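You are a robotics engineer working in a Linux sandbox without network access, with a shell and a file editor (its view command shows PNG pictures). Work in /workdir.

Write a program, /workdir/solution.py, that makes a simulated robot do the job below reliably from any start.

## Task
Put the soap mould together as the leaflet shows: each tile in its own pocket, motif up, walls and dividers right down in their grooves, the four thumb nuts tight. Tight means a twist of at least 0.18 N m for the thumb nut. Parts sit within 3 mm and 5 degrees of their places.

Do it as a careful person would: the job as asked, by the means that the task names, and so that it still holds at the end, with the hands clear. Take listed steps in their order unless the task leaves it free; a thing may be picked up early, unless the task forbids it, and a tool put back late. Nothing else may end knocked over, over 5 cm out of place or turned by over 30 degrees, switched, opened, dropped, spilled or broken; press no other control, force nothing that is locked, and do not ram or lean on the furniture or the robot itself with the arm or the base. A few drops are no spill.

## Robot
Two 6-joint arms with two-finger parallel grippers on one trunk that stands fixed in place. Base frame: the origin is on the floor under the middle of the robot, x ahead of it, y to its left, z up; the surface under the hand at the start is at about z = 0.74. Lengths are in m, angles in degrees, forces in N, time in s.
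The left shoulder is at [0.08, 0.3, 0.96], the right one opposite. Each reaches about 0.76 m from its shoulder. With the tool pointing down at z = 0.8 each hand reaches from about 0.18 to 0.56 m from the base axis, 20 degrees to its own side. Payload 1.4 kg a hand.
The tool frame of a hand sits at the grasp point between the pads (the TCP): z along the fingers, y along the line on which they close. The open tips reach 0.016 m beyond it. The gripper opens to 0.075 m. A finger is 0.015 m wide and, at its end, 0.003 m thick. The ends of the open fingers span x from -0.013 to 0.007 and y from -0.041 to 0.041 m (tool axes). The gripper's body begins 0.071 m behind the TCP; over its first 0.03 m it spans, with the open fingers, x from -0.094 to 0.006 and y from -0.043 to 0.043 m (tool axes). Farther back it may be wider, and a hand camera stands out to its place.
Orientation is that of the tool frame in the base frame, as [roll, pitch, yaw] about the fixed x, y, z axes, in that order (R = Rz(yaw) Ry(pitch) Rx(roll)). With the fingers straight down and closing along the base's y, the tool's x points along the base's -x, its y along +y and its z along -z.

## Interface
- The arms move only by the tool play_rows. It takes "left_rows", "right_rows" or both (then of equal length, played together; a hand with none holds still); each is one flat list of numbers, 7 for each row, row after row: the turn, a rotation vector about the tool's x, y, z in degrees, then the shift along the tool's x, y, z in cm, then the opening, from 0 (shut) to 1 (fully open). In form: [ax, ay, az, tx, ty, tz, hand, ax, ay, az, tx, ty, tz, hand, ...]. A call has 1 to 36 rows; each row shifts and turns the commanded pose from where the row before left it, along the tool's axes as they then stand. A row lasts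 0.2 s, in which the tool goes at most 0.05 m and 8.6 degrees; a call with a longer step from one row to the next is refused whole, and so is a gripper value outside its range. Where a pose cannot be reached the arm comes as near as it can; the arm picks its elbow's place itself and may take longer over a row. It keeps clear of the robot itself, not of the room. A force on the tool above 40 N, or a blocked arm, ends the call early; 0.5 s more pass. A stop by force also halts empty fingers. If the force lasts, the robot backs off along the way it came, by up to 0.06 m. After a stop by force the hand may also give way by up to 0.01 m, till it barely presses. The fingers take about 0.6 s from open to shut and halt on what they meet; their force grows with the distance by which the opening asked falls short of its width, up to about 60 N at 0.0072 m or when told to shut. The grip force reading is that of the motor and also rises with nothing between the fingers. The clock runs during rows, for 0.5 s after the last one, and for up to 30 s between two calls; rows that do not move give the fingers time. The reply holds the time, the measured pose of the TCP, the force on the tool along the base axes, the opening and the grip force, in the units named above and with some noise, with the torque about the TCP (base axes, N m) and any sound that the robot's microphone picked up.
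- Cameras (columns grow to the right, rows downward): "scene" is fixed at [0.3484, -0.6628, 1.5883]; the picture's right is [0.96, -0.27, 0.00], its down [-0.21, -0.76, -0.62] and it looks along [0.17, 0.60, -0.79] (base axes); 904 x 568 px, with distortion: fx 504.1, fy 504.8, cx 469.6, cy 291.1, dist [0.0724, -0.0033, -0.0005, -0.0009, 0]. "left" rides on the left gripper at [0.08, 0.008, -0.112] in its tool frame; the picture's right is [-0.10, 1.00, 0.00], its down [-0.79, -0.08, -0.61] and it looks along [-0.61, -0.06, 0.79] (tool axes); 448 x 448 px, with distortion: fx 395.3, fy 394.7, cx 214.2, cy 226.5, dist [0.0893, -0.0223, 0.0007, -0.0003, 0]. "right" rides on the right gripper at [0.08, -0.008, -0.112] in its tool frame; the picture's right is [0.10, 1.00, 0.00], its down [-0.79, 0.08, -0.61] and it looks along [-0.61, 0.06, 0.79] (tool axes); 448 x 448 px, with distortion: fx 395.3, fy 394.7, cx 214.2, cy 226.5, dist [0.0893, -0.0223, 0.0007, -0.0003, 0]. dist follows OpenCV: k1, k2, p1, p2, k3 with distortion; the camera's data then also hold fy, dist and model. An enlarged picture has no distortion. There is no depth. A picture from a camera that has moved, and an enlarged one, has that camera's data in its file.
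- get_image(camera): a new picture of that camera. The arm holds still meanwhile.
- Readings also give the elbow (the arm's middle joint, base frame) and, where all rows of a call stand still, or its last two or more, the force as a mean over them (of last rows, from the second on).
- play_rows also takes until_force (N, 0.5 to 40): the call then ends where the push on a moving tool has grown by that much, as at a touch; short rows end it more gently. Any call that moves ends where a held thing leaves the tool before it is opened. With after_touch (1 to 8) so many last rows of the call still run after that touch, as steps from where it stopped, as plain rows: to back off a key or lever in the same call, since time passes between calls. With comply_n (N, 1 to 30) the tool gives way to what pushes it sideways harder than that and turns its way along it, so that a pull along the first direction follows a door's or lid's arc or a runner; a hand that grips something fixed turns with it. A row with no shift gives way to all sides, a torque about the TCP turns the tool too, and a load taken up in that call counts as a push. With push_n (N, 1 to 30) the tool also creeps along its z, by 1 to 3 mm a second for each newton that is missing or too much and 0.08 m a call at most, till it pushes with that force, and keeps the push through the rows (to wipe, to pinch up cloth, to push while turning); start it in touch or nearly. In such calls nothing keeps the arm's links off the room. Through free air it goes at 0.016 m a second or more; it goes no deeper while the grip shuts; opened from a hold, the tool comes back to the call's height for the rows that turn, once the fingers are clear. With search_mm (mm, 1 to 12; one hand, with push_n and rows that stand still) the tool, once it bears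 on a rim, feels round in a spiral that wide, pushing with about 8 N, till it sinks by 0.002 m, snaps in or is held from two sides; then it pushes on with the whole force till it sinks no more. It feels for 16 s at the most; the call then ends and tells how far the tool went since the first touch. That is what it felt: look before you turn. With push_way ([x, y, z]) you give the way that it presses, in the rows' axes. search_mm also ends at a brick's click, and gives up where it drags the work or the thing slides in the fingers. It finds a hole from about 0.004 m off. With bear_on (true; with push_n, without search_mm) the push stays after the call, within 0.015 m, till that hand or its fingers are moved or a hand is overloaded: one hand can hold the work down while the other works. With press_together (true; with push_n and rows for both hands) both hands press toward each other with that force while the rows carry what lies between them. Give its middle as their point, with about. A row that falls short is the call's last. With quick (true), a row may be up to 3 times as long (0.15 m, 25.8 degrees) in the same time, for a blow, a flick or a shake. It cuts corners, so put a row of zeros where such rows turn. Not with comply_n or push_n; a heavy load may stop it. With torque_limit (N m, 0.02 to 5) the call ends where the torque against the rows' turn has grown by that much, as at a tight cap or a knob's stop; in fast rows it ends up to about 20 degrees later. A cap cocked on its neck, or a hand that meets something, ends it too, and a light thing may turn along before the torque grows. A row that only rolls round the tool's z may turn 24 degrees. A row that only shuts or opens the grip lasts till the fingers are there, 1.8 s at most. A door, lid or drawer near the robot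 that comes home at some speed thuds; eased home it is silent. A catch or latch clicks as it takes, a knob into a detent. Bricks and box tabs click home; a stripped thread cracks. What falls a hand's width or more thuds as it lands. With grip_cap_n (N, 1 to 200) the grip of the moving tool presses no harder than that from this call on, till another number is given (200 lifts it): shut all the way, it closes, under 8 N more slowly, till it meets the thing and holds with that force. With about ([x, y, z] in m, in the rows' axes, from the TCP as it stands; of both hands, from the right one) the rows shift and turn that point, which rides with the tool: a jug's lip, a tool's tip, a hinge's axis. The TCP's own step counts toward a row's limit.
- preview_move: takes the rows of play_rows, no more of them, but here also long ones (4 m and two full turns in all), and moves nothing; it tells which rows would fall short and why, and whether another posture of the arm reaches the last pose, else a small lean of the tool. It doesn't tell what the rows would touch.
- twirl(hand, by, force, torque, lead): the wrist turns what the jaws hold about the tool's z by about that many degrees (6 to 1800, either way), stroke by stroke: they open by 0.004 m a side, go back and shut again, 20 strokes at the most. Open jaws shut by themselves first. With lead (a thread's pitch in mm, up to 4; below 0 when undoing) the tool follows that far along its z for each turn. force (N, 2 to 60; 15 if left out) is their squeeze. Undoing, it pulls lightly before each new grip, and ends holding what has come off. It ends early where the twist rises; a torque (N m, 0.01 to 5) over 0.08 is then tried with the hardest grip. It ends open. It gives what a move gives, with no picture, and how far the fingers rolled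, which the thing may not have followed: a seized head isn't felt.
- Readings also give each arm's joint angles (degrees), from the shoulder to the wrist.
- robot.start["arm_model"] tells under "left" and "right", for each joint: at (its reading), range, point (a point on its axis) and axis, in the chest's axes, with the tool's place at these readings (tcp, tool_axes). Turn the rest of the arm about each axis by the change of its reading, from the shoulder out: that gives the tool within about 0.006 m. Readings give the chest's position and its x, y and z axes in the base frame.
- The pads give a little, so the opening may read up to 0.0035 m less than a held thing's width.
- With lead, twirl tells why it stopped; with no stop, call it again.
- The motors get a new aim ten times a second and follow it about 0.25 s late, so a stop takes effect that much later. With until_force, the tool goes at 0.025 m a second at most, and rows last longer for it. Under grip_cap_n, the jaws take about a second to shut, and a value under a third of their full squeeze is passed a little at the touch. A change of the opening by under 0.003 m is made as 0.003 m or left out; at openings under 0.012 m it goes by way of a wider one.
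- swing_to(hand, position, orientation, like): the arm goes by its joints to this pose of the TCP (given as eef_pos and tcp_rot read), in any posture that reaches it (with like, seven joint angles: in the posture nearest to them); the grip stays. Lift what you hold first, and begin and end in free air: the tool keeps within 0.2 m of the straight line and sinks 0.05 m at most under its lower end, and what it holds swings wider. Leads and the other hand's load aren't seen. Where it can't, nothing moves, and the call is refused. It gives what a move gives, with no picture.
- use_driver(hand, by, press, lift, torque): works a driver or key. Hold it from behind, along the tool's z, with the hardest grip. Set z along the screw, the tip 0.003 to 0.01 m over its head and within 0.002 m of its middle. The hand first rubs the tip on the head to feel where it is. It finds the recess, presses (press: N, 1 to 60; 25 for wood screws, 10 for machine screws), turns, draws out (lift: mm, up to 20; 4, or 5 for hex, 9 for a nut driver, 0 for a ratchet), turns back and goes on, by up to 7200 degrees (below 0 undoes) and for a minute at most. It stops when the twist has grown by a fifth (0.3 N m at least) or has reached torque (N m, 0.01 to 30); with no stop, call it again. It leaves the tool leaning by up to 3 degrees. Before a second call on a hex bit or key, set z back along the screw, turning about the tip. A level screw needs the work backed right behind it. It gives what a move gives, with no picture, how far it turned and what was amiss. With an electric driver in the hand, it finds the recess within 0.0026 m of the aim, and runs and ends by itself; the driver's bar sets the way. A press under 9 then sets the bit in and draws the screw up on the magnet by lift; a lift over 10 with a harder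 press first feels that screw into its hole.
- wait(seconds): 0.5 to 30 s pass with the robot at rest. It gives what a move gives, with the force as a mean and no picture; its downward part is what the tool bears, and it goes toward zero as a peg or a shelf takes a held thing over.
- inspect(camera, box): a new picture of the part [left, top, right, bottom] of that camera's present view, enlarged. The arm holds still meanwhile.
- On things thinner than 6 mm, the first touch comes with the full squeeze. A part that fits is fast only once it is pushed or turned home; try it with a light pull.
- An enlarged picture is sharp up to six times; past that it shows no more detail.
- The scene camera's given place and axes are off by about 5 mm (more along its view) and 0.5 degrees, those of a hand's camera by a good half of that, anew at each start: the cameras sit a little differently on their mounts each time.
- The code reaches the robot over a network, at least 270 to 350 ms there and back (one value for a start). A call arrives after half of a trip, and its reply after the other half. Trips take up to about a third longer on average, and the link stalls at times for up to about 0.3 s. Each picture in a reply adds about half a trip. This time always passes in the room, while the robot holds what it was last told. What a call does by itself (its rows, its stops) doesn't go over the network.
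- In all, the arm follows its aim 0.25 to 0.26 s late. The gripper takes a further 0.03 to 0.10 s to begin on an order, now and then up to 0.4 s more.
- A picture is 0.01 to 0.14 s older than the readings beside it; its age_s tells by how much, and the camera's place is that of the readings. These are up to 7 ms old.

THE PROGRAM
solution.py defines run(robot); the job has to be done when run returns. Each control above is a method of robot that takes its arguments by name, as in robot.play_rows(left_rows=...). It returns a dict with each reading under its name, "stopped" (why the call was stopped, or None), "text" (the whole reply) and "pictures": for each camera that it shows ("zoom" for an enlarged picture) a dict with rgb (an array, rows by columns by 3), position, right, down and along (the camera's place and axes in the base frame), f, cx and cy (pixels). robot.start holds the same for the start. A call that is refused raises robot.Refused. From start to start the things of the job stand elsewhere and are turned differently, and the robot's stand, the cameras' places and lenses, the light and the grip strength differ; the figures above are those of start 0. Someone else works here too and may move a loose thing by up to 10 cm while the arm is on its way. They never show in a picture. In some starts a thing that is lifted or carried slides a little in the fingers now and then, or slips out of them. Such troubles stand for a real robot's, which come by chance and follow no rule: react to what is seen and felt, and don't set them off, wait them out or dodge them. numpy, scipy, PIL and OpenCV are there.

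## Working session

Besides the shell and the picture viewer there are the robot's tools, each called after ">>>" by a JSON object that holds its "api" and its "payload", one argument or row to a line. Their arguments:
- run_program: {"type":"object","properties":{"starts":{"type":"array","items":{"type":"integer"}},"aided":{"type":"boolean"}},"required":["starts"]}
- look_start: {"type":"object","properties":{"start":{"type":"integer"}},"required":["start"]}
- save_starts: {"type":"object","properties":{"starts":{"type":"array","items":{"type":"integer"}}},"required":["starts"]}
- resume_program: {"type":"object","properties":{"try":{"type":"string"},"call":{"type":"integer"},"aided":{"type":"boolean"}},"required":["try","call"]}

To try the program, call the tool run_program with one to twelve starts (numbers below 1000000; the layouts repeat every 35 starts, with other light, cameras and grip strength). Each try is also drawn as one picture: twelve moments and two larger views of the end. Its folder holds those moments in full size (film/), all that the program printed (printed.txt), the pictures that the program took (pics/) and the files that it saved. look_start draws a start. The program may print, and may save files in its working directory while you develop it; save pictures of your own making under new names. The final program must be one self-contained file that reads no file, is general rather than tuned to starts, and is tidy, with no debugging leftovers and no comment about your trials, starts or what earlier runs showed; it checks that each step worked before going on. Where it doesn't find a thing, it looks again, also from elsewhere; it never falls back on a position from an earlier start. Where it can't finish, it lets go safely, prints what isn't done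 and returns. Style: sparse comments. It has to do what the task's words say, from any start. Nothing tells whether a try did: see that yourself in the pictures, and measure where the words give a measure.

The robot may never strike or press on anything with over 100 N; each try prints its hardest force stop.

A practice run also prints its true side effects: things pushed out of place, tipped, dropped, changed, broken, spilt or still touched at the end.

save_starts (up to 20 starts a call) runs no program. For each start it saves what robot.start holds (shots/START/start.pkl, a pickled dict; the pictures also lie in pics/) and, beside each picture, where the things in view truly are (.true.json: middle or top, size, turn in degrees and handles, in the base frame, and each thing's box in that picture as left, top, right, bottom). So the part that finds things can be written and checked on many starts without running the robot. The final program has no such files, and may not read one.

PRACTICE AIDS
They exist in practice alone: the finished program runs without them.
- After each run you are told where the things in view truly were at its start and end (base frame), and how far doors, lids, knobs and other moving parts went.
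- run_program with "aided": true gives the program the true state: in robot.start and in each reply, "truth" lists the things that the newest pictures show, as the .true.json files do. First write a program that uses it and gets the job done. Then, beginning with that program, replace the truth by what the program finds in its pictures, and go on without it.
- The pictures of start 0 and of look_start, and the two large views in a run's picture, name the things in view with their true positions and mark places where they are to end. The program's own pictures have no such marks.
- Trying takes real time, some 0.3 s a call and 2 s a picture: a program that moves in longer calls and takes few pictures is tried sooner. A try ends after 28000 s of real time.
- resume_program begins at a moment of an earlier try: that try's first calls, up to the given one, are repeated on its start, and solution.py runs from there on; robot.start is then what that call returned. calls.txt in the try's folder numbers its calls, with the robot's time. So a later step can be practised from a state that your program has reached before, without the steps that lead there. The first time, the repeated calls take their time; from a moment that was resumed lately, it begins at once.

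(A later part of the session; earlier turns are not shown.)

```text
truly, at the end (base frame, m): mould base middle [0.413, 0.091, 0.786], turned -72.0 degrees; pink motif tile middle [0.432, 0.157, 0.762], turned -72.0 degrees; yellow motif tile middle [0.45, 0.103, 0.762], turned -71.0 degrees; teal motif tile middle [0.468, 0.049, 0.762], turned -72.0 degrees; purple motif tile middle [0.358, 0.133, 0.762], turned -72.0 degrees; orange motif tile middle [0.377, 0.078, 0.762], turned -72.0 degrees; blue motif tile middle [0.395, 0.025, 0.762], turned -71.0 degrees; long wall middle [0.334, 0.064, 0.785], turned -72.0 degrees; end wall middle [0.386, 0.175, 0.785], turned -162.0 degrees; cross divider middle [0.423, 0.063, 0.785], turned 18.0 degrees; clamp bar middle [0.446, -0.007, 0.815], turned -161.0 degrees; long wall middle [0.493, 0.117, 0.785], turned 108.0 degrees; end wall middle [0.442, 0.006, 0.785], turned 18.0 degrees; cross divider middle [0.405, 0.118, 0.785], turned 18.0 degrees; clamp bar middle [0.381, 0.19, 0.815], turned -161.0 degrees; long divider middle [0.414, 0.091, 0.785], turned -72.0 degrees
] w 25.0 12.5
[1027 2418s]  fit follow_nut 0.68/870 base 0.69/330 [ 0.7 -0.1  0.   0.   0.   0. ] [-0.   0.   0.6 -0.2 -0.  -0. ]
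[1030 2432s] STOPPED play_rows stopped in row 5 (left hand): the torque grew by the amount asked; the commanded pose is now the measured one
[1030 2432s]   twist 0.45 [-0.09, -0.1, -0.06] w 23.5 56.6
The mould is put together.
[1034 2438s] END 19 done; MB 262 cpu 142
                                                                                                                                                                                                                                                                                                                                                                                                                                                                                                                                                                                                                                                                                                                                                                                                                                                                                                                                                                                                                                                                                                                                                                                                                                                                                                                                                                                                                                                                                                                                                                                                                                                                                                                                                                                                                                                                                                                                                                                                                                                                                                                                                                                    .

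start 91: the program ran to its end; ended at 5145 s after 1742 calls; force stops 1, the hardest at 41 N; side effects: none; picture: runs/041_start91/film.png
truly, at the start (base frame, m): mould base middle [0.54, 0.039, 0.786], turned -91.0 degrees; pink motif tile middle [0.525, -0.299, 0.747], turned -115.0 degrees; yellow motif tile middle [0.408, -0.365, 0.747], turned -67.0 degrees; teal motif tile middle [0.562, -0.208, 0.747], turned 97.0 degrees; purple motif tile middle [0.432, -0.197, 0.747], turned -100.0 degrees; orange motif tile middle [0.562, -0.411, 0.747], turned 45.0 degrees; blue motif tile middle [0.419, -0.279, 0.747], turned -97.0 degrees; long wall middle [0.402, 0.328, 0.765], turned -90.0 degrees; end wall middle [0.497, 0.335, 0.765], turned 96.0 degrees; cross divider middle [0.646, 0.339, 0.771], turned -94.0 degrees; clamp bar middle [0.745, 0.075, 0.745], turned -111.0 degrees; long wall middle [0.447, 0.344, 0.765], turned 94.0 degrees; end wall middle [0.546, 0.294, 0.765], turned -91.0 degrees; cross divider middle [0.686, 0.336, 0.771], turned -94.0 degrees; clamp bar middle [0.707, -0.218, 0.745], turned 39.0 degrees; long divider middle [0.607, 0.342, 0.771], turned -94.0 degrees
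truly, at the end (base frame, m): mould base middle [0.447, 0.055, 0.786], turned -92.0 degrees; pink motif tile middle [0.488, 0.11, 0.762], turned -92.0 degrees; yellow motif tile middle [0.486, 0.054, 0.762], turned -92.0 degrees; teal motif tile middle [0.484, -0.004, 0.762], turned 88.0 degrees; purple motif tile middle [0.411, 0.113, 0.762], turned -92.0 degrees; orange motif tile middle [0.409, 0.057, 0.762], turned 88.0 degrees; blue motif tile middle [0.407, -0.002, 0.762], turned -92.0 degrees; long wall middle [0.364, 0.058, 0.785], turned -92.0 degrees; end wall middle [0.444, -0.035, 0.785], turned -2.0 degrees; cross divider middle [0.501, 0.375, 0.772], turned -104.0 degrees; clamp bar middle [0.745, 0.075, 0.745], turned -111.0 degrees; long wall middle [0.531, 0.051, 0.785], turned 88.0 degrees; end wall middle [0.451, 0.143, 0.785], turned 178.0 degrees; cross divider middle [0.522, 0.359, 0.772], turned -104.0 degrees; clamp bar middle [0.707, -0.218, 0.745], turned 39.0 degrees; long divider middle [0.447, 0.055, 0.785], turned 88.0 degrees
 found LOST ['rack', 'cross divider', 'cross divider']
Trouble: the cross divider is nowhere to be seen
[1741 4633s] > recover
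Not done: cross divider is not in its place; cross divider is not in its place; bar is not in its place; bar is not in its place; nut is not in its place; nut is not in its place; nut is not in its place; nut is not in its place
[1742 4645s] END 11 done; MB 270 cpu 1417
                                                                                                                                                                                                                                                                                                                                                                                                                                                                                                                                                                                                                                                                                                                                                                                                                                                                                                                                                                                                                                                                                                                                                                                                                                                                                                                                                                                                                                                                                                                                                                                                                                                                                                                                                                                                                                                                                                                                                                                                                                                                                                                                                                                    .

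start 99: the program ran to its end; ended at 2744 s after 1301 calls; force stops 0; side effects: none; picture: runs/041_start99/film.png
truly, at the start (base frame, m): mould base middle [0.505, -0.061, 0.786], turned -90.0 degrees; pink motif tile middle [0.509, -0.421, 0.747], turned 169.0 degrees; yellow motif tile middle [0.365, -0.466, 0.747], turned -90.0 degrees; teal motif tile middle [0.56, -0.299, 0.747], turned -171.0 degrees; purple motif tile middle [0.375, -0.268, 0.747], turned -98.0 degrees; orange motif tile middle [0.513, -0.534, 0.747], turned 36.0 degrees; blue motif tile middle [0.385, -0.38, 0.747], turned 140.0 degrees; long wall middle [0.322, 0.253, 0.765], turned -93.0 degrees; end wall middle [0.533, 0.273, 0.765], turned 95.0 degrees; cross divider middle [0.684, 0.155, 0.771], turned -84.0 degrees; clamp bar middle [0.711, -0.416, 0.745], turned -3.0 degrees; long wall middle [0.38, 0.243, 0.765], turned 89.0 degrees; end wall middle [0.44, 0.221, 0.765], turned -109.0 degrees; cross divider middle [0.724, 0.16, 0.771], turned -84.0 degrees; clamp bar middle [0.692, -0.076, 0.745], turned 101.0 degrees; long divider middle [0.645, 0.151, 0.771], turned -84.0 degrees
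truly, at the end (base frame, m): mould base middle [0.451, -0.036, 0.786], turned -89.0 degrees; pink motif tile middle [0.49, 0.021, 0.762], turned -89.0 degrees; yellow motif tile middle [0.49, -0.036, 0.762], turned -90.0 degrees; teal motif tile middle [0.491, -0.093, 0.762], turned -90.0 degrees; purple motif tile middle [0.413, 0.021, 0.762], turned -89.0 degrees; orange motif tile middle [0.413, -0.036, 0.762], turned 90.0 degrees; blue motif tile middle [0.414, -0.094, 0.762], turned 90.0 degrees; long wall middle [0.536, -0.036, 0.785], turned 91.0 degrees; end wall middle [0.453, -0.125, 0.785], turned 1.0 degrees; cross divider middle [0.453, -0.065, 0.785], turned 0.0 degrees; clamp bar middle [0.454, -0.14, 0.815], turned 0.0 degrees; long wall middle [0.368, -0.038, 0.785], turned -90.0 degrees; end wall middle [0.452, 0.052, 0.785], turned -179.0 degrees; cross divider middle [0.453, -0.008, 0.785], turned 0.0 degrees; clamp bar middle [0.451, 0.067, 0.815], turned -179.0 degrees; long divider middle [0.453, -0.036, 0.785], turned 90.0 degrees
]
Trouble: the base is nowhere to be seen
[1176 2787s] > recover
[1176 2787s] > search
[1238 2920s]   found LOST ['base']
Trouble: the base is nowhere to be seen
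[1238 2920s] > recover
[1238 2920s] > search
[1300 3051s]   found LOST ['base']
Trouble: the base is nowhere to be seen
[1300 3051s] > recover
Not done: nut is not tight; nut is not in its place
[1301 3054s] END 17 done; MB 257 cpu 223
                                                                                                                                                                                                                                                                                                                                                                                                                                                                                                                                                                                                                                                                                                                                                                                                                                                                                                                                                                                                                                                                                                                                                                                                                                                                                                                                                                                                                                                                                                                                                                                                                                                                                                                                                                                                                                                                                                                                                                                                                                                                                                                                                                                    .

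start 73: the program ran to its end; ended at 2048 s after 1087 calls; force stops 0; side effects: none; picture: runs/041_start73/film.png
truly, at the start (base frame, m): mould base middle [0.63, -0.091, 0.786], turned -146.0 degrees; pink motif tile middle [0.498, -0.418, 0.747], turned 82.0 degrees; yellow motif tile middle [0.423, -0.521, 0.747], turned -168.0 degrees; teal motif tile middle [0.512, -0.315, 0.747], turned -91.0 degrees; purple motif tile middle [0.416, -0.299, 0.747], turned -74.0 degrees; orange motif tile middle [0.512, -0.511, 0.747], turned -99.0 degrees; blue motif tile middle [0.378, -0.392, 0.747], turned -103.0 degrees; long wall middle [0.371, 0.293, 0.765], turned -84.0 degrees; end wall middle [0.498, 0.21, 0.765], turned 93.0 degrees; cross divider middle [0.657, 0.198, 0.771], turned -94.0 degrees; clamp bar middle [0.604, -0.379, 0.745], turned -99.0 degrees; long wall middle [0.434, 0.19, 0.765], turned 93.0 degrees; end wall middle [0.54, 0.174, 0.765], turned -88.0 degrees; cross divider middle [0.696, 0.195, 0.771], turned -94.0 degrees; clamp bar middle [0.775, -0.339, 0.745], turned 9.0 degrees; long divider middle [0.617, 0.201, 0.771], turned -94.0 degrees
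truly, at the end (base frame, m): mould base middle [0.441, -0.062, 0.786], turned -93.0 degrees; pink motif tile middle [0.483, -0.007, 0.762], turned 87.0 degrees; yellow motif tile middle [0.48, -0.063, 0.762], turned -93.0 degrees; teal motif tile middle [0.476, -0.12, 0.762], turned -93.0 degrees; purple motif tile middle [0.406, -0.003, 0.762], turned -93.0 degrees; blue motif tile middle [0.4, -0.117, 0.762], turned -93.0 degrees; long wall middle [0.358, -0.058, 0.785], turned -93.0 degrees; end wall middle [0.447, 0.027, 0.785], turned 177.0 degrees; cross divider middle [0.443, -0.033, 0.785], turned -3.0 degrees; clamp bar middle [0.436, -0.166, 0.815], turned -3.0 degrees; long wall middle [0.525, -0.067, 0.785], turned 87.0 degrees; end wall middle [0.437, -0.151, 0.785], turned -3.0 degrees; cross divider middle [0.441, -0.09, 0.785], turned 177.0 degrees; clamp bar middle [0.448, 0.042, 0.815], turned -3.0 degrees; long divider middle [0.442, -0.062, 0.785], turned 87.0 degrees; thumb nut middle [0.519, -0.17, 0.827], turned -77.0 degrees
wist True 12 [-0.08, 0.05, 0.03] w 24.1 10.1
[1079 2460s]  fit follow_nut 0.62/567 base 0.25/26 [-0.1 -0.   0.   0.   0.  -0. ] [ 0.  0. -0.  0. -0.  0.]
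[1081 2472s]   twist 0.45 [0.13, -0.02, 0.09] w 24.4 52.5
[1082 2480s]   twist 0.45 [-0.13, -0.29, 0.03] w 24.4 52.3
[1083 2489s]   twist 0.45 [-0.11, -0.12, 0.37] w 23.4 51.7
The mould is put together.
[1087 2498s] END 19 done; MB 249 cpu 146
                                                                                                                                                                                                                                                                                                                                                                                                                                                                                                                                                                                                                                                                                                                                                                                                                                                                                                                                                                                                                                                                                                                                                                                                                                                                                                                                                                                                                                                                                                                                                                                                                                                                                                                                                                                                                                                                                                                                                                                                                                                                                                                                                                                    .

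start 90: the program ran to its end; ended at 2139 s after 1075 calls; force stops 0; side effects: none; picture: runs/041_start90/film.png
truly, at the start (base frame, m): mould base middle [0.569, 0.03, 0.786], turned -95.0 degrees; pink motif tile middle [0.494, -0.315, 0.747], turned -164.0 degrees; yellow motif tile middle [0.373, -0.408, 0.747], turned -32.0 degrees; teal motif tile middle [0.507, -0.173, 0.747], turned -69.0 degrees; purple motif tile middle [0.402, -0.172, 0.747], turned -80.0 degrees; orange motif tile middle [0.512, -0.459, 0.747], turned -133.0 degrees; blue motif tile middle [0.407, -0.315, 0.747], turned -85.0 degrees; long wall middle [0.389, 0.329, 0.765], turned -83.0 degrees; end wall middle [0.487, 0.349, 0.765], turned 93.0 degrees; cross divider middle [0.639, 0.273, 0.771], turned -105.0 degrees; clamp bar middle [0.654, -0.232, 0.745], turned -93.0 degrees; long wall middle [0.448, 0.341, 0.765], turned 92.0 degrees; end wall middle [0.527, 0.35, 0.765], turned -93.0 degrees; cross divider middle [0.678, 0.263, 0.771], turned -105.0 degrees; clamp bar middle [0.718, -0.2, 0.745], turned -89.0 degrees; long divider middle [0.601, 0.283, 0.771], turned -105.0 degrees
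truly, at the end (base frame, m): mould base middle [0.461, 0.01, 0.786], turned -91.0 degrees; pink motif tile middle [0.5, 0.067, 0.762], turned -91.0 degrees; yellow motif tile middle [0.499, 0.01, 0.762], turned -91.0 degrees; teal motif tile middle [0.498, -0.047, 0.762], turned -91.0 degrees; purple motif tile middle [0.423, 0.068, 0.762], turned -91.0 degrees; orange motif tile middle [0.422, 0.012, 0.762], turned -91.0 degrees; blue motif tile middle [0.421, -0.046, 0.762], turned -91.0 degrees; long wall middle [0.544, 0.008, 0.785], turned 89.0 degrees; end wall middle [0.459, -0.079, 0.785], turned -1.0 degrees; cross divider middle [0.461, -0.019, 0.785], turned 179.0 degrees; clamp bar middle [0.457, -0.094, 0.815], turned -1.0 degrees; long wall middle [0.377, 0.012, 0.785], turned -91.0 degrees; end wall middle [0.463, 0.099, 0.785], turned 179.0 degrees; cross divider middle [0.462, 0.038, 0.785], turned 179.0 degrees; clamp bar middle [0.464, 0.114, 0.815], turned 179.0 degrees; long divider middle [0.461, 0.01, 0.785], turned 89.0 degrees
e grew by the amount asked; the commanded pose is now the measured one
[1071 2647s] TEXT ["right joints allow a turn about the tool's z of: [130.0, -110.0]", 'stopped in row 6 (right hand): the torque grew by the amount asked; the commanded pose is now the measured one']
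[1071 2647s]   twist 0.45 [0.0, -0.05, -0.05] w 23.2 55.8
The mould is put together.
[1075 2654s] END 19 done; MB 246 cpu 128
                                                                                                                                                                                                                                                                                                                                                                                                                                                                                                                                                                                                                                                                                                                                                                                                                                                                                                                                                                                                                                                                                                                                                                                                                                                                                                                                                                                                                                                                                                                                                                                                                                                                                                                                                                                                                                                                                                                                                                                                                                                                                                                                                                                    .

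start 96: the program ran to its end; ended at 2724 s after 1319 calls; force stops 0; side effects: none; picture: runs/041_start96/film.png
truly, at the start (base frame, m): mould base middle [0.602, 0.016, 0.786], turned -134.0 degrees; pink motif tile middle [0.495, -0.279, 0.747], turned -94.0 degrees; yellow motif tile middle [0.446, -0.445, 0.747], turned -120.0 degrees; teal motif tile middle [0.593, -0.227, 0.747], turned -96.0 degrees; purple motif tile middle [0.399, -0.251, 0.747], turned 58.0 degrees; orange motif tile middle [0.511, -0.352, 0.747], turned -97.0 degrees; blue motif tile middle [0.372, -0.341, 0.747], turned -90.0 degrees; long wall middle [0.386, 0.327, 0.765], turned -84.0 degrees; end wall middle [0.505, 0.372, 0.765], turned 89.0 degrees; cross divider middle [0.647, 0.293, 0.771], turned -87.0 degrees; clamp bar middle [0.603, -0.377, 0.745], turned 88.0 degrees; long wall middle [0.443, 0.336, 0.765], turned 86.0 degrees; end wall middle [0.535, 0.331, 0.765], turned -91.0 degrees; cross divider middle [0.687, 0.295, 0.771], turned -87.0 degrees; clamp bar middle [0.758, -0.334, 0.745], turned -40.0 degrees; long divider middle [0.607, 0.291, 0.771], turned -87.0 degrees
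truly, at the end (base frame, m): mould base middle [0.456, 0.001, 0.786], turned -89.0 degrees; pink motif tile middle [0.494, 0.059, 0.762], turned -89.0 degrees; yellow motif tile middle [0.495, 0.001, 0.762], turned -89.0 degrees; teal motif tile middle [0.496, -0.056, 0.762], turned -89.0 degrees; purple motif tile middle [0.417, 0.057, 0.762], turned 91.0 degrees; orange motif tile middle [0.418, 0.0, 0.762], turned -89.0 degrees; blue motif tile middle [0.419, -0.057, 0.762], turned -89.0 degrees; long wall middle [0.54, 0.002, 0.785], turned 91.0 degrees; end wall middle [0.459, -0.088, 0.785], turned 1.0 degrees; cross divider middle [0.457, 0.029, 0.785], turned -179.0 degrees; clamp bar middle [0.458, -0.103, 0.815], turned 1.0 degrees; long wall middle [0.373, -0.001, 0.785], turned -89.0 degrees; end wall middle [0.456, 0.09, 0.785], turned -179.0 degrees; cross divider middle [0.458, -0.027, 0.785], turned -179.0 degrees; clamp bar middle [0.455, 0.104, 0.815], turned 1.0 degrees; long divider middle [0.457, 0.001, 0.785], turned 91.0 degrees
que grew by the amount asked; the commanded pose is now the measured one
[1315 3685s] TEXT ["left joints allow a turn about the tool's z of: [30.0, -50.0]", 'stopped in row 6 (left hand): the torque grew by the amount asked; the commanded pose is now the measured one']
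[1315 3685s]   twist 0.45 [-0.27, -0.24, -0.03] w 24.2 51.8
The mould is put together.
[1319 3692s] END 19 done; MB 248 cpu 158
                                                                                                                                                                                                                                                                                                                                                                                                                                                                                                                                                                                                                                                                                                                                                                                                                                                                                                                                                                                                                                                                                                                                                                                                                                                                                                                                                                                                                                                                                                                                                                                                                                                                                                                                                                                                                                                                                                                                                                                                                                                                                                                                                                                    .

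start 102: the program ran to its end; ended at 3193 s after 1442 calls; force stops 0; side effects: none; picture: runs/041_start102/film.png
truly, at the start (base frame, m): mould base middle [0.619, 0.026, 0.786], turned 84.0 degrees; pink motif tile middle [0.462, -0.267, 0.747], turned -86.0 degrees; yellow motif tile middle [0.344, -0.41, 0.747], turned -172.0 degrees; teal motif tile middle [0.432, -0.069, 0.747], turned 105.0 degrees; purple motif tile middle [0.354, -0.173, 0.747], turned 128.0 degrees; orange motif tile middle [0.428, -0.351, 0.747], turned -90.0 degrees; blue motif tile middle [0.342, -0.279, 0.747], turned -82.0 degrees; long wall middle [0.351, 0.453, 0.765], turned -92.0 degrees; end wall middle [0.446, 0.311, 0.765], turned 94.0 degrees; cross divider middle [0.574, 0.304, 0.771], turned -104.0 degrees; clamp bar middle [0.618, -0.282, 0.745], turned -92.0 degrees; long wall middle [0.397, 0.319, 0.765], turned 87.0 degrees; end wall middle [0.485, 0.32, 0.765], turned -90.0 degrees; cross divider middle [0.613, 0.294, 0.771], turned -104.0 degrees; clamp bar middle [0.717, -0.288, 0.745], turned 100.0 degrees; long divider middle [0.535, 0.313, 0.771], turned -104.0 degrees
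truly, at the end (base frame, m): mould base middle [0.439, 0.022, 0.786], turned 90.0 degrees; pink motif tile middle [0.401, -0.036, 0.762], turned -90.0 degrees; yellow motif tile middle [0.4, 0.021, 0.762], turned -90.0 degrees; teal motif tile middle [0.399, 0.078, 0.762], turned 90.0 degrees; purple motif tile middle [0.477, -0.036, 0.762], turned 90.0 degrees; orange motif tile middle [0.477, 0.021, 0.762], turned -90.0 degrees; blue motif tile middle [0.477, 0.079, 0.762], turned -89.0 degrees; long wall middle [0.355, 0.022, 0.785], turned -90.0 degrees; end wall middle [0.439, 0.111, 0.785], turned -180.0 degrees; cross divider middle [0.439, -0.007, 0.785], turned -180.0 degrees; clamp bar middle [0.439, 0.126, 0.815], turned 0.0 degrees; long wall middle [0.522, 0.022, 0.785], turned 90.0 degrees; end wall middle [0.439, -0.068, 0.785], turned 0.0 degrees; cross divider middle [0.439, 0.05, 0.785], turned -180.0 degrees; clamp bar middle [0.44, -0.083, 0.815], turned 0.0 degrees; long divider middle [0.439, 0.022, 0.785], turned 90.0 degrees
que grew by the amount asked; the commanded pose is now the measured one
[1438 4234s] TEXT ["left joints allow a turn about the tool's z of: [180.0, -60.0]", 'stopped in row 8 (left hand): the torque grew by the amount asked; the commanded pose is now the measured one']
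[1438 4234s]   twist 0.45 [-0.08, -0.01, 0.06] w 23.3 51.8
The mould is put together.
[1442 4241s] END 19 done; MB 261 cpu 155
                                                                                                                                                                                                                                                                                                                                                                                                                                                                                                                                                                                                                                                                                                                                                                                                                                                                                                                                                                                                                                                                                                                                                                                                                                                                                                                                                                                                                                                                                                                                                                                                                                                                                                                                                                                                                                                                                                                                                                                                                                                                                                                                                                                    .

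start 110: the program ran to its end; ended at 2122 s after 1116 calls; force stops 0; side effects: none; picture: runs/041_start110/film.png
truly, at the start (base frame, m): mould base middle [0.534, -0.057, 0.786], turned 168.0 degrees; pink motif tile middle [0.451, -0.383, 0.747], turned -79.0 degrees; yellow motif tile middle [0.426, -0.547, 0.747], turned 174.0 degrees; teal motif tile middle [0.489, -0.269, 0.747], turned -62.0 degrees; purple motif tile middle [0.343, -0.316, 0.747], turned -80.0 degrees; orange motif tile middle [0.383, -0.466, 0.747], turned -91.0 degrees; blue motif tile middle [0.343, -0.393, 0.747], turned -97.0 degrees; long wall middle [0.325, 0.201, 0.765], turned -92.0 degrees; end wall middle [0.431, 0.184, 0.765], turned 100.0 degrees; cross divider middle [0.606, 0.235, 0.771], turned -107.0 degrees; long wall middle [0.375, 0.219, 0.765], turned 89.0 degrees; end wall middle [0.506, 0.27, 0.765], turned -91.0 degrees; cross divider middle [0.644, 0.223, 0.771], turned -107.0 degrees; clamp bar middle [0.719, -0.273, 0.745], turned -162.0 degrees; long divider middle [0.568, 0.246, 0.771], turned -107.0 degrees; thumb nut middle [0.327, 0.036, 0.747], turned -115.0 degrees
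truly, at the end (base frame, m): mould base middle [0.431, -0.037, 0.786], turned 178.0 degrees; pink motif tile middle [0.486, -0.078, 0.762], turned -2.0 degrees; yellow motif tile middle [0.43, -0.075, 0.762], turned -2.0 degrees; teal motif tile middle [0.372, -0.073, 0.762], turned -2.0 degrees; purple motif tile middle [0.489, -0.001, 0.762], turned -2.0 degrees; orange motif tile middle [0.433, 0.002, 0.762], turned -2.0 degrees; blue motif tile middle [0.375, 0.003, 0.762], turned -2.0 degrees; long wall middle [0.434, 0.046, 0.785], turned 178.0 degrees; end wall middle [0.342, -0.034, 0.785], turned -92.0 degrees; cross divider middle [0.459, -0.038, 0.785], turned 87.0 degrees; clamp bar middle [0.326, -0.032, 0.815], turned 88.0 degrees; long wall middle [0.428, -0.121, 0.785], turned -2.0 degrees; end wall middle [0.52, -0.041, 0.785], turned 88.0 degrees; cross divider middle [0.403, -0.036, 0.785], turned 88.0 degrees; clamp bar middle [0.535, -0.041, 0.815], turned -92.0 degrees; long divider middle [0.432, -0.037, 0.785], turned 178.0 degrees
nt asked; the commanded pose is now the measured one
[1112 2494s] TEXT ["left joints allow a turn about the tool's z of: [90.0, -150.0]", 'stops so far: 1', 'stopped in row 7 (left hand): the torque grew by the amount asked; the commanded pose is now the measured one']
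[1112 2494s]   twist 0.45 [-0.04, -0.08, -0.01] w 23.2 53.7
The mould is put together.
[1116 2500s] END 19 done; MB 258 cpu 139
                                                                                                                                                                                                                                                                                                                                                                                                                                                                                                                                                                                                                                                                                                                                                                                                                                                                                                                                                                                                                                                                                                                                                                                                                                                                                                                                                                                                                                                                                                                                                                                                                                                                                                                                                                                                                                                                                                                                                                                                                                                                                                                                                                                    .
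```

```bash
cd /workdir; python dev/sum.py 041 '*' 1100; ls runs/041_start99
```

```text
041_start102 search@32 PUT@78x5 drag_base@145 yR4 oR5 pR4 tR5 pR5 bR5 lwL7 lwL8 ewL6 ewL6 slide@445 ldL7 cdL7 cdL6 slide@555x2 bR6 slide@603 lose bar@615 !pick the bar is not where it was@615 search@616 bR7 nR4 T@679 q nL4 T@749 !tighten a nut does not get tight@828 search@829 T@835 STOP  the held thing left the too@890 !tighten a nut does not get tight@920 search@921 T@929 STOP  the held thing left the too@962 !tighten a nut does not get tight@1021 search@1022 T@1029 STOP  the held thing left the too@1087 !tighten a nut does not get tight@1111 search@1112 T@1120 STOP  the held thing left the too@1184 !tighten a nut does not get tight@1206 search@1207 T@1213 q nL4 T@1264 PUT@1336 nL5 T@1366 STOP  the held thing left the too@1422 q The mould is put together. END 19 done; MB 261 cpu 155 4241s 

041_start110 search@32 PUT@74x3 drag_base@112x2 !drag_base the arms are in each other's way@131 !recover the arms are in each other's way@133 search@136 drag_base@144 !drag_base the arms are in each other's way@152 search@156 drag_base@163 !drag_base the arms are in each other's way@171 search@175 drag_base@183 !drag_base the arms are in each other's way@191 search@195 drag_base@202 STOP  the arm was blocked (arm ne@210 !drag_base stopped in row 3 (left hand): the arm was bl@210 search@214 drag_base@222 PUT@240 drag_base@247 lose base@258 !drag_base the base is not where it was@258 search@260 drag_base@268x3 lose yellow@304 !pick the yellow is not where it was@304 search@305 yR5 oR5 pR5 tR4 pR4 bR6 lwL7 lwR7 ewL7 ewL0 STOP  the held thing left the too@577 !place the end wall slipped out of the fingers@577 lose end wall@577 search@578 ewL7 slide@619 ldL6 cdL7 cdL7 slide@727 bR5 bR5 nR5 T@815 q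 nL4 T@898 nR4 T@965 nR4 T@1063 q The mould is put together. END 19 done; MB 258 cpu 139 2500s 

041_start73 search@33 PUT@68x5 drag_base@139 STOP  the held thing left the too@147 !drag_base stopped in row 21 (right hand): the held thi@147 search@150 lose base@158 drag_base@158x2 yR4 oR5 pR7 tR5 lose purple@297x2 !pick the purple is not where it was@297 search@298 pR0 STOP  the held thing left the too@315 !place the purple slipped out of the fingers@315 lose purple@315 search@316 pR5 bR4 lwL8 lwR8 ewL8 ewL6 slide@517 lose rack@527 !slide the rack is not where it was@527 search@528 ldL7 cdL8 lose cross divider@607 !pick the cross divider is not where it was@607 search@608 cdL0 STOP  the held thing left the too@624 !place the cross divider slipped out of the fingers@624 lose cross divider@624 search@624 hand_over@630 cdR7 slide@677x2 bR5 slide@727 bR5 nR4 T@785 nR4 T@889 q nR5 T@970 STOP  the held thing left the too@1008 q nL4 T@1042 The mould is put together. END 19 done; MB 249 cpu 146 2498s 

041_start76 search@32 PUT@107x4 STOP  the held thing left the too@157 !put_down the nut slipped out of the fingers@157 lose nut@157 search@158 lose nut@168x2 !pick the nut is not where it was@168 search@169 PUT@186x2 yR5 oR4 pR4 tR6 pR5 bR5 lwL9 PUT@437 lwR6 ewL8 search@511 PUT@529x2 STOP  the held thing left the too@546 !put_down the nut slipped out of the fingers@546 lose nut@546 search@547 lose nut@553 drag_base@553 !drag_base the arms are in each other's way@556 search@557 drag_base@565 !drag_base the arms are in each other's way@573 !recover the arms are in each other's way@575x7 Not done: end wall is not in its place; long divider is not in its pla END 9 done; MB 280 cpu 102 1002s 

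041_start78 search@32 lose nut@68x2 !pick the nut is not where it was@68 search@69 PUT@84 drag_base@90 yR4 pR4 tR4 PUT@199 bR5 PUT@238 pR5 PUT@279 oR6 lwL8 PUT@359 lwL6 ewL6 ewL9 ldL6 cdL7 cdL8 bR6 slide@605 bR6 nL6 T@678 nR6 T@765 STOP  the held thing left the too@813 q nR5 T@850 q STOP  the held thing left the too@911 !pick the nut slipped out of the fingers@911 lose nut@911 search@912 PUT@938 lose nut@944 search@944 PUT@972 nR5 T@1007 The mould is put together. END 19 done; MB 259 cpu 138 2601s 

041_start84 search@33 PUT@74 drag_base@80x2 oR0 STOP  the held thing left the too@113 !place the orange slipped out of the fingers@113 lose orange@113 search@114 oR5 pR4 tR5 bR4 pL4 PUT@253 yR5 lwL7 lwL7 ewL7 ewL6 PUT@427 slide@433 ldL7 cdL7 lose cross divider@512 !pick the cross divider is not where it was@512 search@513 lose rack@547 search@561 cdL6 slide@646 bR6 slide@686 bR6 nL4 T@750 q nL4 T@820 q nR4 T@885 q nR4 T@984 q The mould is put together. END 19 done; MB 262 cpu 142 2438s 

041_start90 search@32 PUT@69x4 drag_base@116 yR5 oR4 pR5 tR4 pR5 bR4 lwL7 lwL6 ewL7 ewL6 PUT@412 lose nut@420x2 !pick the nut is not where it was@420 search@421 PUT@444 slide@450 ldL8 cdL6 cdL7 slide@561x2 bR5 PUT@620 slide@626 bR6 nL4 T@688 !tighten the left arm cannot reach there@720 search@721 T@729 !tighten the left arm cannot reach there@743 search@743 T@751 !tighten the left arm cannot reach there@759 search@759 T@767 STOP  the held thing left the too@776 q nR6 T@812 STOP  the held thing left the too@875x5 q nL5 T@929 q nR5 T@1017 q The mould is put together. END 19 done; MB 246 cpu 128 2654s 

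041_start91 search@33 PUT@77x3 drag_base@119 yR6 lose orange@164x2 !pick the orange is not where it was@164 search@165 oR6 pR5 tR5 pR10 bR4 lwL12 lwL8 ewL9 ewL7 PUT@495 slide@501 ldL9 lose cross divider@556 !pick the cross divider is not where it was@556 search@557 cdL0 STOP  the held thing left the too@617 !place the cross divider slipped out of the fingers@617 lose cross divider@617 search@617 lose rack@623x2 search@665 !pick the fingers missed the cross divider@719 search@720 !pick the fingers missed the cross divider@737 search@738 lose rack@744 search@783 hand_over@845 lose cross divider@848 !pick the cross divider is not where it was@848 search@849 lose cross divider@897 search@897 !pick the fingers missed the cross divider@942 search@943 !pick the fingers missed the cross divider@960 search@962 !pick the fingers missed the cross divider@979 search@981 lose rack@987 hand_over@1029 lose cross divider@1032 !pick the cross divider is not where it was@1032 search@1033 hand_over@1083 STOP  the force on the tool passe@1086 !pick stopped in row 2 (left hand): the force on the to@1086 search@1087  

041_start96 search@33 PUT@66x2 STOP  the held thing left the too@82 !put_down the nut slipped out of the fingers@82 lose nut@82 search@83 PUT@100 drag_base@106 yR0 STOP  the held thing left the too@138 !place the yellow slipped out of the fingers@138 lose yellow@138 search@139 yR8 oR13 pR5 tR4 pR0 STOP  the held thing left the too@295 !place the purple slipped out of the fingers@295 lose purple@295 search@296 pR5 bR4 lwL7 lwL8 ewL7 ewL6 PUT@501 STOP  the held thing left the too@502 !put_down the nut slipped out of the fingers@502 lose nut@502 search@503 slide@518 ldL7 cdL6 cdL6 slide@617x2 bR5 slide@664 bR6 nR5 T@735 q nR5 T@828 STOP  the held thing left the too@905 !tighten a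 nut does not get tight@908 search@909 T@917 STOP  the held thing left the too@930 !tighten a nut does not get tight@1001 search@1002 T@1010 STOP  the held thing left the too@1018x4 !tighten a nut does not get tight@1095 search@1096 T@1102 STOP  the held thing left the too@1106x2 q nR5 T@1148 PUT@1210 lose nut@1215 search@1215 nL5 T@1255 q The mould is put together. END 19 done; MB 248 cpu 158 3692s 

041_start99 search@34 PUT@73 drag_base@79x2 PUT@110 drag_base@116x2 yR4 lose orange@165x2 !pick the orange is not where it was@165 search@166 oR4 pR5 tR5 pR5 bR5 lwL8 lwL6 ewL8 ewL8 slide@442 PUT@461 slide@467 ldL7 cdL7 cdL7 slide@573 bR7 slide@620 lose bar@633 !slide the bar is not where it was@633 search@634 slide@640 lose bar@649x2 !slide the bar is not where it was@649 search@650 bR6 nL5 T@714 q nR5 T@811 q nR5 T@914 STOP  the held thing left the too@955x9 !tighten a nut does not get tight@996 search@997 lose base@1005 search@1052x4 Not done: nut is not tight; nut is not in its place END 17 done; MB 257 cpu 223 3054s 

calls.txt
ck
film
film.png
fits
pics
printed.txt
solution.py
```

```bash
cd /workdir && cat src/70_hands.py
```

```text
# ---------------------------------------------------------------- what the hands do

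def spiral(part, T, radius, rows):
    """Poses that circle in on this one; a long part is also turned to and fro."""
    middle, length = (T @ part.T)[:3, 3], part.shape.size[0]
    twist = UP * 1.2 / length * (length > 0.1)
    return [shift(r * np.cos(k), r * np.sin(k)) @ about(middle, twist * r * np.sin(0.6 * k)) @ T
            for r, k in zip(np.linspace(radius, 0, rows), np.arange(rows) * np.pi / 4 + RNG.uniform(0, 6))]


class Hands(Lookout):
    def press(self, arm, poses, force):
        """Lets the tool creep straight down, till it pushes with that force, while it goes through these poses."""
        path = self.rig.reachable(arm, poses + [raised(poses[-1], -0.01)])
        way = arm.read[:3, :3].T @ unit(path.pop()[:3, 3] - path[-1][:3, 3])
        return self.rig.play({arm: path}, push_n=force, push_way=way.tolist())

    def rise(self, arm, height=HOVER):
        """Lifts the tool straight up, as far as the arm can."""
        start = arm.tool.T
        for _ in range(3):
            risen = arm.tool.T[2, 3] - start[2, 3]
            poses = line(raised(start, risen), raised(start, height), 0.015)
            poses = poses[:np.r_[arm.ease(arm.solve(poses)) > -6 * DEG, False].argmin()]
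            if poses and risen < height - 0.007:
                self.rig.follow({arm: self.rig.reachable(arm, poses)})

    def approach(self, arm, thing, target, opening):
        """Brings the tool over a pose that is tied to a thing, and corrects it by what the hand's camera shows."""
        self.use(arm)
        self.swing(arm, lookout(arm, raised(target(), HOVER)), opening)
        for reach in (5, 2, 2):
            self.sight(arm, thing, reach)
            hover = lookout(arm, raised(target(), HOVER))
            if gap(arm.tool.T, hover)[0] < 0.003:
                break
            self.rig.move(arm, hover)
        return target()

    def close(self, way):
        arm, part = way.arm, way.part
        self.rig.grip({arm: 0}, grip_cap_n=200)
        if not max(-0.004, -0.6 * way.width) < arm.opening - way.width < 0.002:
            self.rig.grip({arm: way.opening})
            raise Trouble(f'the fingers missed the {part.name}')
        part.attach(arm.tool)
        middle = apply(part.T, UP * part.shape.size[2] / 2)
        across = part.T[:3, :3] @ way.grasp[:3, 1]
        part.T = shift(y=-middle[1]) @ about(middle, np.cross(across, (0, 1, 0))) @ part.T
        arm.held, arm.way, arm.width, arm.tries = part, way, arm.opening, 0

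    def release(self, arm, spare=0.004):
        part, arm.held = arm.held, None
        self.rig.grip({arm: arm.width + 0.001 + spare})
        part.attach(None)

    def pick(self, way):
        arm, part, rig = way.arm, way.part, self.rig
        part.handled += 1
        T = self.approach(arm, part, way.pick, way.opening)
        F, size = stance(part)
        rig.settle(arm, raised(T, F[2, 3] + size[2] + 0.003 - apply(T, TIPS)[:, 2].min()), 0.001, tries=2)
        rig.move(arm, T, step=0.012)
        rig.settle(arm, T, 0.0012, tries=2)
        if gap(arm.tool.T, T)[0] > 0.004:
            raise Trouble(f'the hand does not get down to the {part.name}')
        in_mould = gaps(size, np.array([planar(F)[0]]), planar(F)[1], [self.base]) == 0
        self.close(way)
        self.rise(arm, max(HOVER, in_mould * (ENTRY[part.kind] + 0.01)))

    def put_down(self, arm, goal, blindly=False):
        part = arm.held
        self.swing(arm, raised(goal @ inverse(part.T), 0.06 if blindly else 0.02))
        if not blindly:
            self.watch([arm], part, 1, mould=False)
        T = goal @ inverse(part.T)
        self.rig.play({arm: self.rig.rows_along(arm, [raised(T, 0.008), raised(T, -0.001)], 0.005)}, until_force=18)
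        if not blindly:
            self.rig.settle(arm, T, 0.002, tries=1)
        self.release(arm, 0.008)
        part.T = flat(*part.T[:2, 3], 0, 0) @ shift(*-goal[:2, 3]) @ goal
        self.rise(arm)
        if part.kind == 'nut' and goal[2, 2] < 0.9:
            self.lose(part)
            self.search()
        else:
            part.T = stance(part)[0] if part.kind == 'nut' else part.T
            self.sight(arm, part)

    def hand_over(self, give, take, meeting):
        giver, taker, part, rig = give.arm, take.arm, give.part, self.rig
        self.pick(give)
        self.swing(giver, meeting @ give.grasp)
        self.swing(taker, part.world @ take.grasp @ shift(z=-0.05), take.opening)
        for doubt, back in ((1, 0.025), (0.5, 0)):
            self.watch([giver, taker], part, doubt, mould=False)
            rig.settle(taker, part.world @ take.grasp @ shift(z=-back), 0.0012, tries=2)
        self.close(take)
        giver.held = None
        rig.grip({giver: give.opening})
        rig.move(giver, giver.tool.T @ shift(z=-0.05))
        self.park(giver)

    def misfit(self, part, where):
        """How far the corners of the part's underside are beside their places, and how high the lowest and the highest are."""
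        points = corners(part.shape.hull[0])[::2] * (part.kind != 'nut')
        off = apply(inverse(self.base.world @ where) @ part.world, points) - points
        return abs(off[:, :2]).max(), off[:, 2].min(), off[:, 2].max()

    def seated(self, part, where):
        aside, low, high = self.misfit(part, where)
        return aside < 0.004 and low < 0.0035 and high < min(0.55 * ENTRY[part.kind], 0.005)

    def fix(self, part, slot, where):
        slot.part, part.parent, part.T = part, self.base, where.copy()

    def holding(self, arm, where, height):
        """The tool's pose that has its part that high over a place, as level as the arm's reach allows."""
        goal = self.base.world @ where
        tilt = np.cross(UP, (inverse(goal) @ arm.held.world)[:3, 2])
        poses = raised(np.array([goal @ pose(turn(share * tilt)) for share in (0, 0.3, 0.6, 1)]) @ inverse(arm.held.T), height)
        return poses[np.minimum(arm.ease(arm.solve(poses)), -3 * DEG).argmax()]

    def place(self, arm, slot, where):
        """Sets a part over its place while both cameras watch, dips it till it enters, and then works it home."""
        rig, part, entry = self.rig, arm.held, ENTRY[slot.kind]
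        tool_at = functools.partial(self.holding, arm, where)
        self.use(arm)
        self.swing(arm, tool_at(entry + 0.012))
        arms = [arm] + [rig.other(arm)] * self.observe(rig.other(arm), self.base.world @ where, part)
        self.watch(arms, part, 1)
        for height in (0.008, 0.005, 0.005):
            rig.follow({arm: rig.way_in(arm, tool_at(entry + height))})
            self.watch(arms, part, 0.5)
            if self.misfit(part, where)[0] < 0.0015:
                break
        dips = pushes = 0
        reached = np.inf
        while not self.seated(part, where):
            aside, low, high = self.misfit(part, where)
            entered = aside < 0.004 and high < entry - (0.0015 if high - low < 0.005 else 0.01)
            if entered and pushes > 3 and high < entry / 2:
                break
            if dips > 10 or pushes > 5 or arm.pivoted() > 25 * DEG:
                raise Trouble(f'the {part.name} does not go home')
            if entered and high < reached - 0.004:
                depth = entry - 0.014 if high > entry - 0.008 > 0.03 else -0.002
                rig.play({arm: rig.rows_along(arm, [tool_at(depth)], 0.005)}, until_force=18)
                reached = high
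            elif entered:
                pushes += 1
                self.press(arm, spiral(part, tool_at((low + high) / 2), min(0.001 * pushes, 0.003), 16), 8)
            elif part.kind == 'tile' and aside < 0.004 and dips % 3:
                level = lambda T: flat(*T[:2, 3], 0, yaw_of(T))
                self.press(arm, spiral(part, level(self.base.world @ where) @ inverse(level(part.world)) @ arm.tool.T, 0.005, 32), 6)
                dips += 1
            else:
                if dips:
                    rig.trim(arm, 0.7, low < entry + 0.0015)
                over, under = tool_at(entry + 0.003), tool_at(entry - 0.005)
                dip = line(over, under, 0.003) + spiral(part, under, 0.003, 20 * (dips % 3 == 2))
                rig.play({arm: rig.way_in(arm, over) + rig.reachable(arm, dip)})
                dips, reached = dips + 1, np.inf
            self.watch(arms, part, 0.6)
        self.release(arm, 0.003)
        part.T = raised(self.base.world @ where, max(self.misfit(part, where)[1] - 0.004, 0) / 2)
        self.rise(arm)
        part.attach(self.base)
        self.watch(arms, part, 0.6)
        if not self.seated(part, where):
            part.attach(None)
            raise Trouble(f'the {part.name} does not sit right')
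        self.fix(part, slot, where)

    def follow_nut(self, arm, nut):
        """Fits the mould and the nut's height on its stud to a new picture."""
        mould, before = [self.base] + self.riders(self.base), nut.T
        priors = {nut: spread((0, 0, 1), 0), self.base: on_table(3, 1.2), arm.tool: spread(0.7, 0.15)}
        fit = Fit([self.rig.look(arm)], mould, priors, self.things, spacing=3)
        if fit.search([self.base, arm.tool], mould).search([nut], [nut], 100).refine().support()[0] < 0.42:
            fit.undo()
            self.lose(self.base)
            raise Trouble('the mould is not where it was')
        arm.keep_fix()
        nut.T = between(before, nut.T, 0.5)
        nut.T[2, 3] = max(nut.T[2, 3], NUT_SEAT)

    def tighten(self, slot):
        """Spins a nut down with a light grip, then turns it with the full grip till it resists."""
        rig, nut = self.rig, slot.part
        nut.handled += 1
        arm, tilt, first, last, entry = strokes(rig.arms, nut)
        turning = lambda a, b, step: [arm.read] + rig.reachable(arm, [
            raised(nut_pose(nut, yaw, tilt), min(yaw - a, 0) * PITCH) for yaw in np.linspace(a, b, int(abs(a - b) / step) + 2)[1:]])
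        twist = lambda: rig.reply[arm.name + '_moment'][2]
        self.use(arm)
        self.swing(arm, raised(nut_pose(nut, entry, tilt), HOVER), 0.042)
        self.follow_nut(arm, nut)
        rig.move(arm, raised(nut_pose(nut, entry, tilt), 0.015), nut_pose(nut, entry, tilt), step=0.012)
        start, idle = entry, [0.1]
        for _ in range(int(11 * 2 * np.pi / (first - last)) + 3):
            rig.settle(arm, nut_pose(nut, start, tilt), 0.0018, 0, tries=1)
            arm.asked, yaw = 0, last
            if nut.T[2, 3] > NUT_SEAT + 0.0006:
                stopped = rig.play({arm: turning(start, last, 13 * DEG)}, quick=True, grip_cap_n=12)
                idle.append(twist())
            else:
                rig.grip({arm: 0}, grip_cap_n=200)
                ends = np.linspace(start, last, int((start - last) / (40 * DEG)) + 2)
                for begin, yaw in zip(ends, ends[1:]):
                    stopped = rig.play({arm: turning(begin, yaw, 5 * DEG)[1:]}, torque_limit=0.45)
                    slot.tight = 'torque' in (stopped or '') or twist() > max(np.median(idle), 0.1) + 0.26
                    if slot.tight or stopped:
                        break
            if stopped:
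                yaw = last + (yaw_of(arm.tool.T @ inverse(nut_pose(nut, last, tilt))) + 0.3) % (2 * np.pi) - 0.3
            elif arm.opening < 0.018:
                slot.part, slot.tight = None, False
                self.lose(nut)
                raise Trouble('the nut is not on its stud')
            nut.T[2, 3] = max(nut.T[2, 3] + (yaw - start) * PITCH, NUT_SEAT)
            start = entry if slot.tight else first
            if stopped or slot.tight or nut.T[2, 3] < NUT_SEAT + 0.001:
                rig.grip({arm: 0.042})
            arm.asked = 0.042
            rig.follow({arm: turning(yaw, start, 22 * DEG)}, quick=True)
            if slot.tight:
                return self.rise(arm)
            self.follow_nut(arm, nut)
        raise Trouble('a nut does not get tight')

    def slide(self, arm, thing, touch, move, hook):
        """Draws a thing along the table under the shut fingertips, or the rack by a divider."""
        rig = self.rig
        T = self.approach(arm, thing, lambda: thing.world @ touch, 0)
        rig.move(arm, raised(T, HOVER), raised(T, 0.002), step=0.012)
        if hook:
            slack = shift(*0.012 * unit(move[:3, 3]))
            rig.move(arm, slack @ move @ T, step=0.008)
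            rig.move(arm, move @ T, step=0.008)
        else:
            self.press(arm, [T] * 5 + [W @ touch for W in line(thing.world, move @ thing.world, 0.008, 3 * DEG)], 8 if thing is self.rack else 5)
        thing.T = move @ thing.T
        self.rise(arm)
        self.sight(arm, thing, 12)

    def drag_base(self, target):
        """Pinches a stud with each hand and takes the base to the target, or part of the way."""
        rig, base = self.rig, self.base
        height = max([0.062] + [t.T[2, 3] + t.shape.size[2] + 0.002 for t in self.riders(base) if t.kind != 'nut'])
        studs = [np.r_[slot.poses[0][:2, 3], height] for slot in self.steps[-1] if not slot.part]
        for share in (1, 0.6, 0.3):
            goal = between(base.world, target, share)
            grips = base_drag(rig.arms, base, goal, studs, self.around(base, *self.riders(base)))
            if grips:
                break
        else:
            raise Trouble('the hands cannot take hold of the base')
        planned = base.world
        at = lambda arm, B: shift(*apply(B, grips[arm][0]) - apply(planned, grips[arm][0])) @ grips[arm][1]
        for arm in rig.arms:
            self.swing(arm, raised(at(arm, base.world), 0.045), 0.026)
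            self.sight(arm, base)
        for rise in (0.033, 0):
            rig.follow({arm: rig.rows_along(arm, [raised(at(arm, base.world), rise)], 0.012) for arm in rig.arms})
        rig.grip({arm: 0 for arm in rig.arms}, grip_cap_n=15)
        if not all(0.002 < arm.opening < 0.009 for arm in rig.arms):
            raise Trouble('the fingers missed a stud')
        way = line(base.world, goal, 0.009, 3 * DEG)
        base.T = goal
        rig.follow({arm: rig.reachable(arm, [at(arm, B) for B in way]) for arm in rig.arms})
        rig.grip({arm: 0.026 for arm in rig.arms})
        rig.follow({arm: rig.rows_along(arm, [raised(at(arm, goal), 0.045)], 0.015) for arm in rig.arms})
        self.sight(rig.right, base)
```

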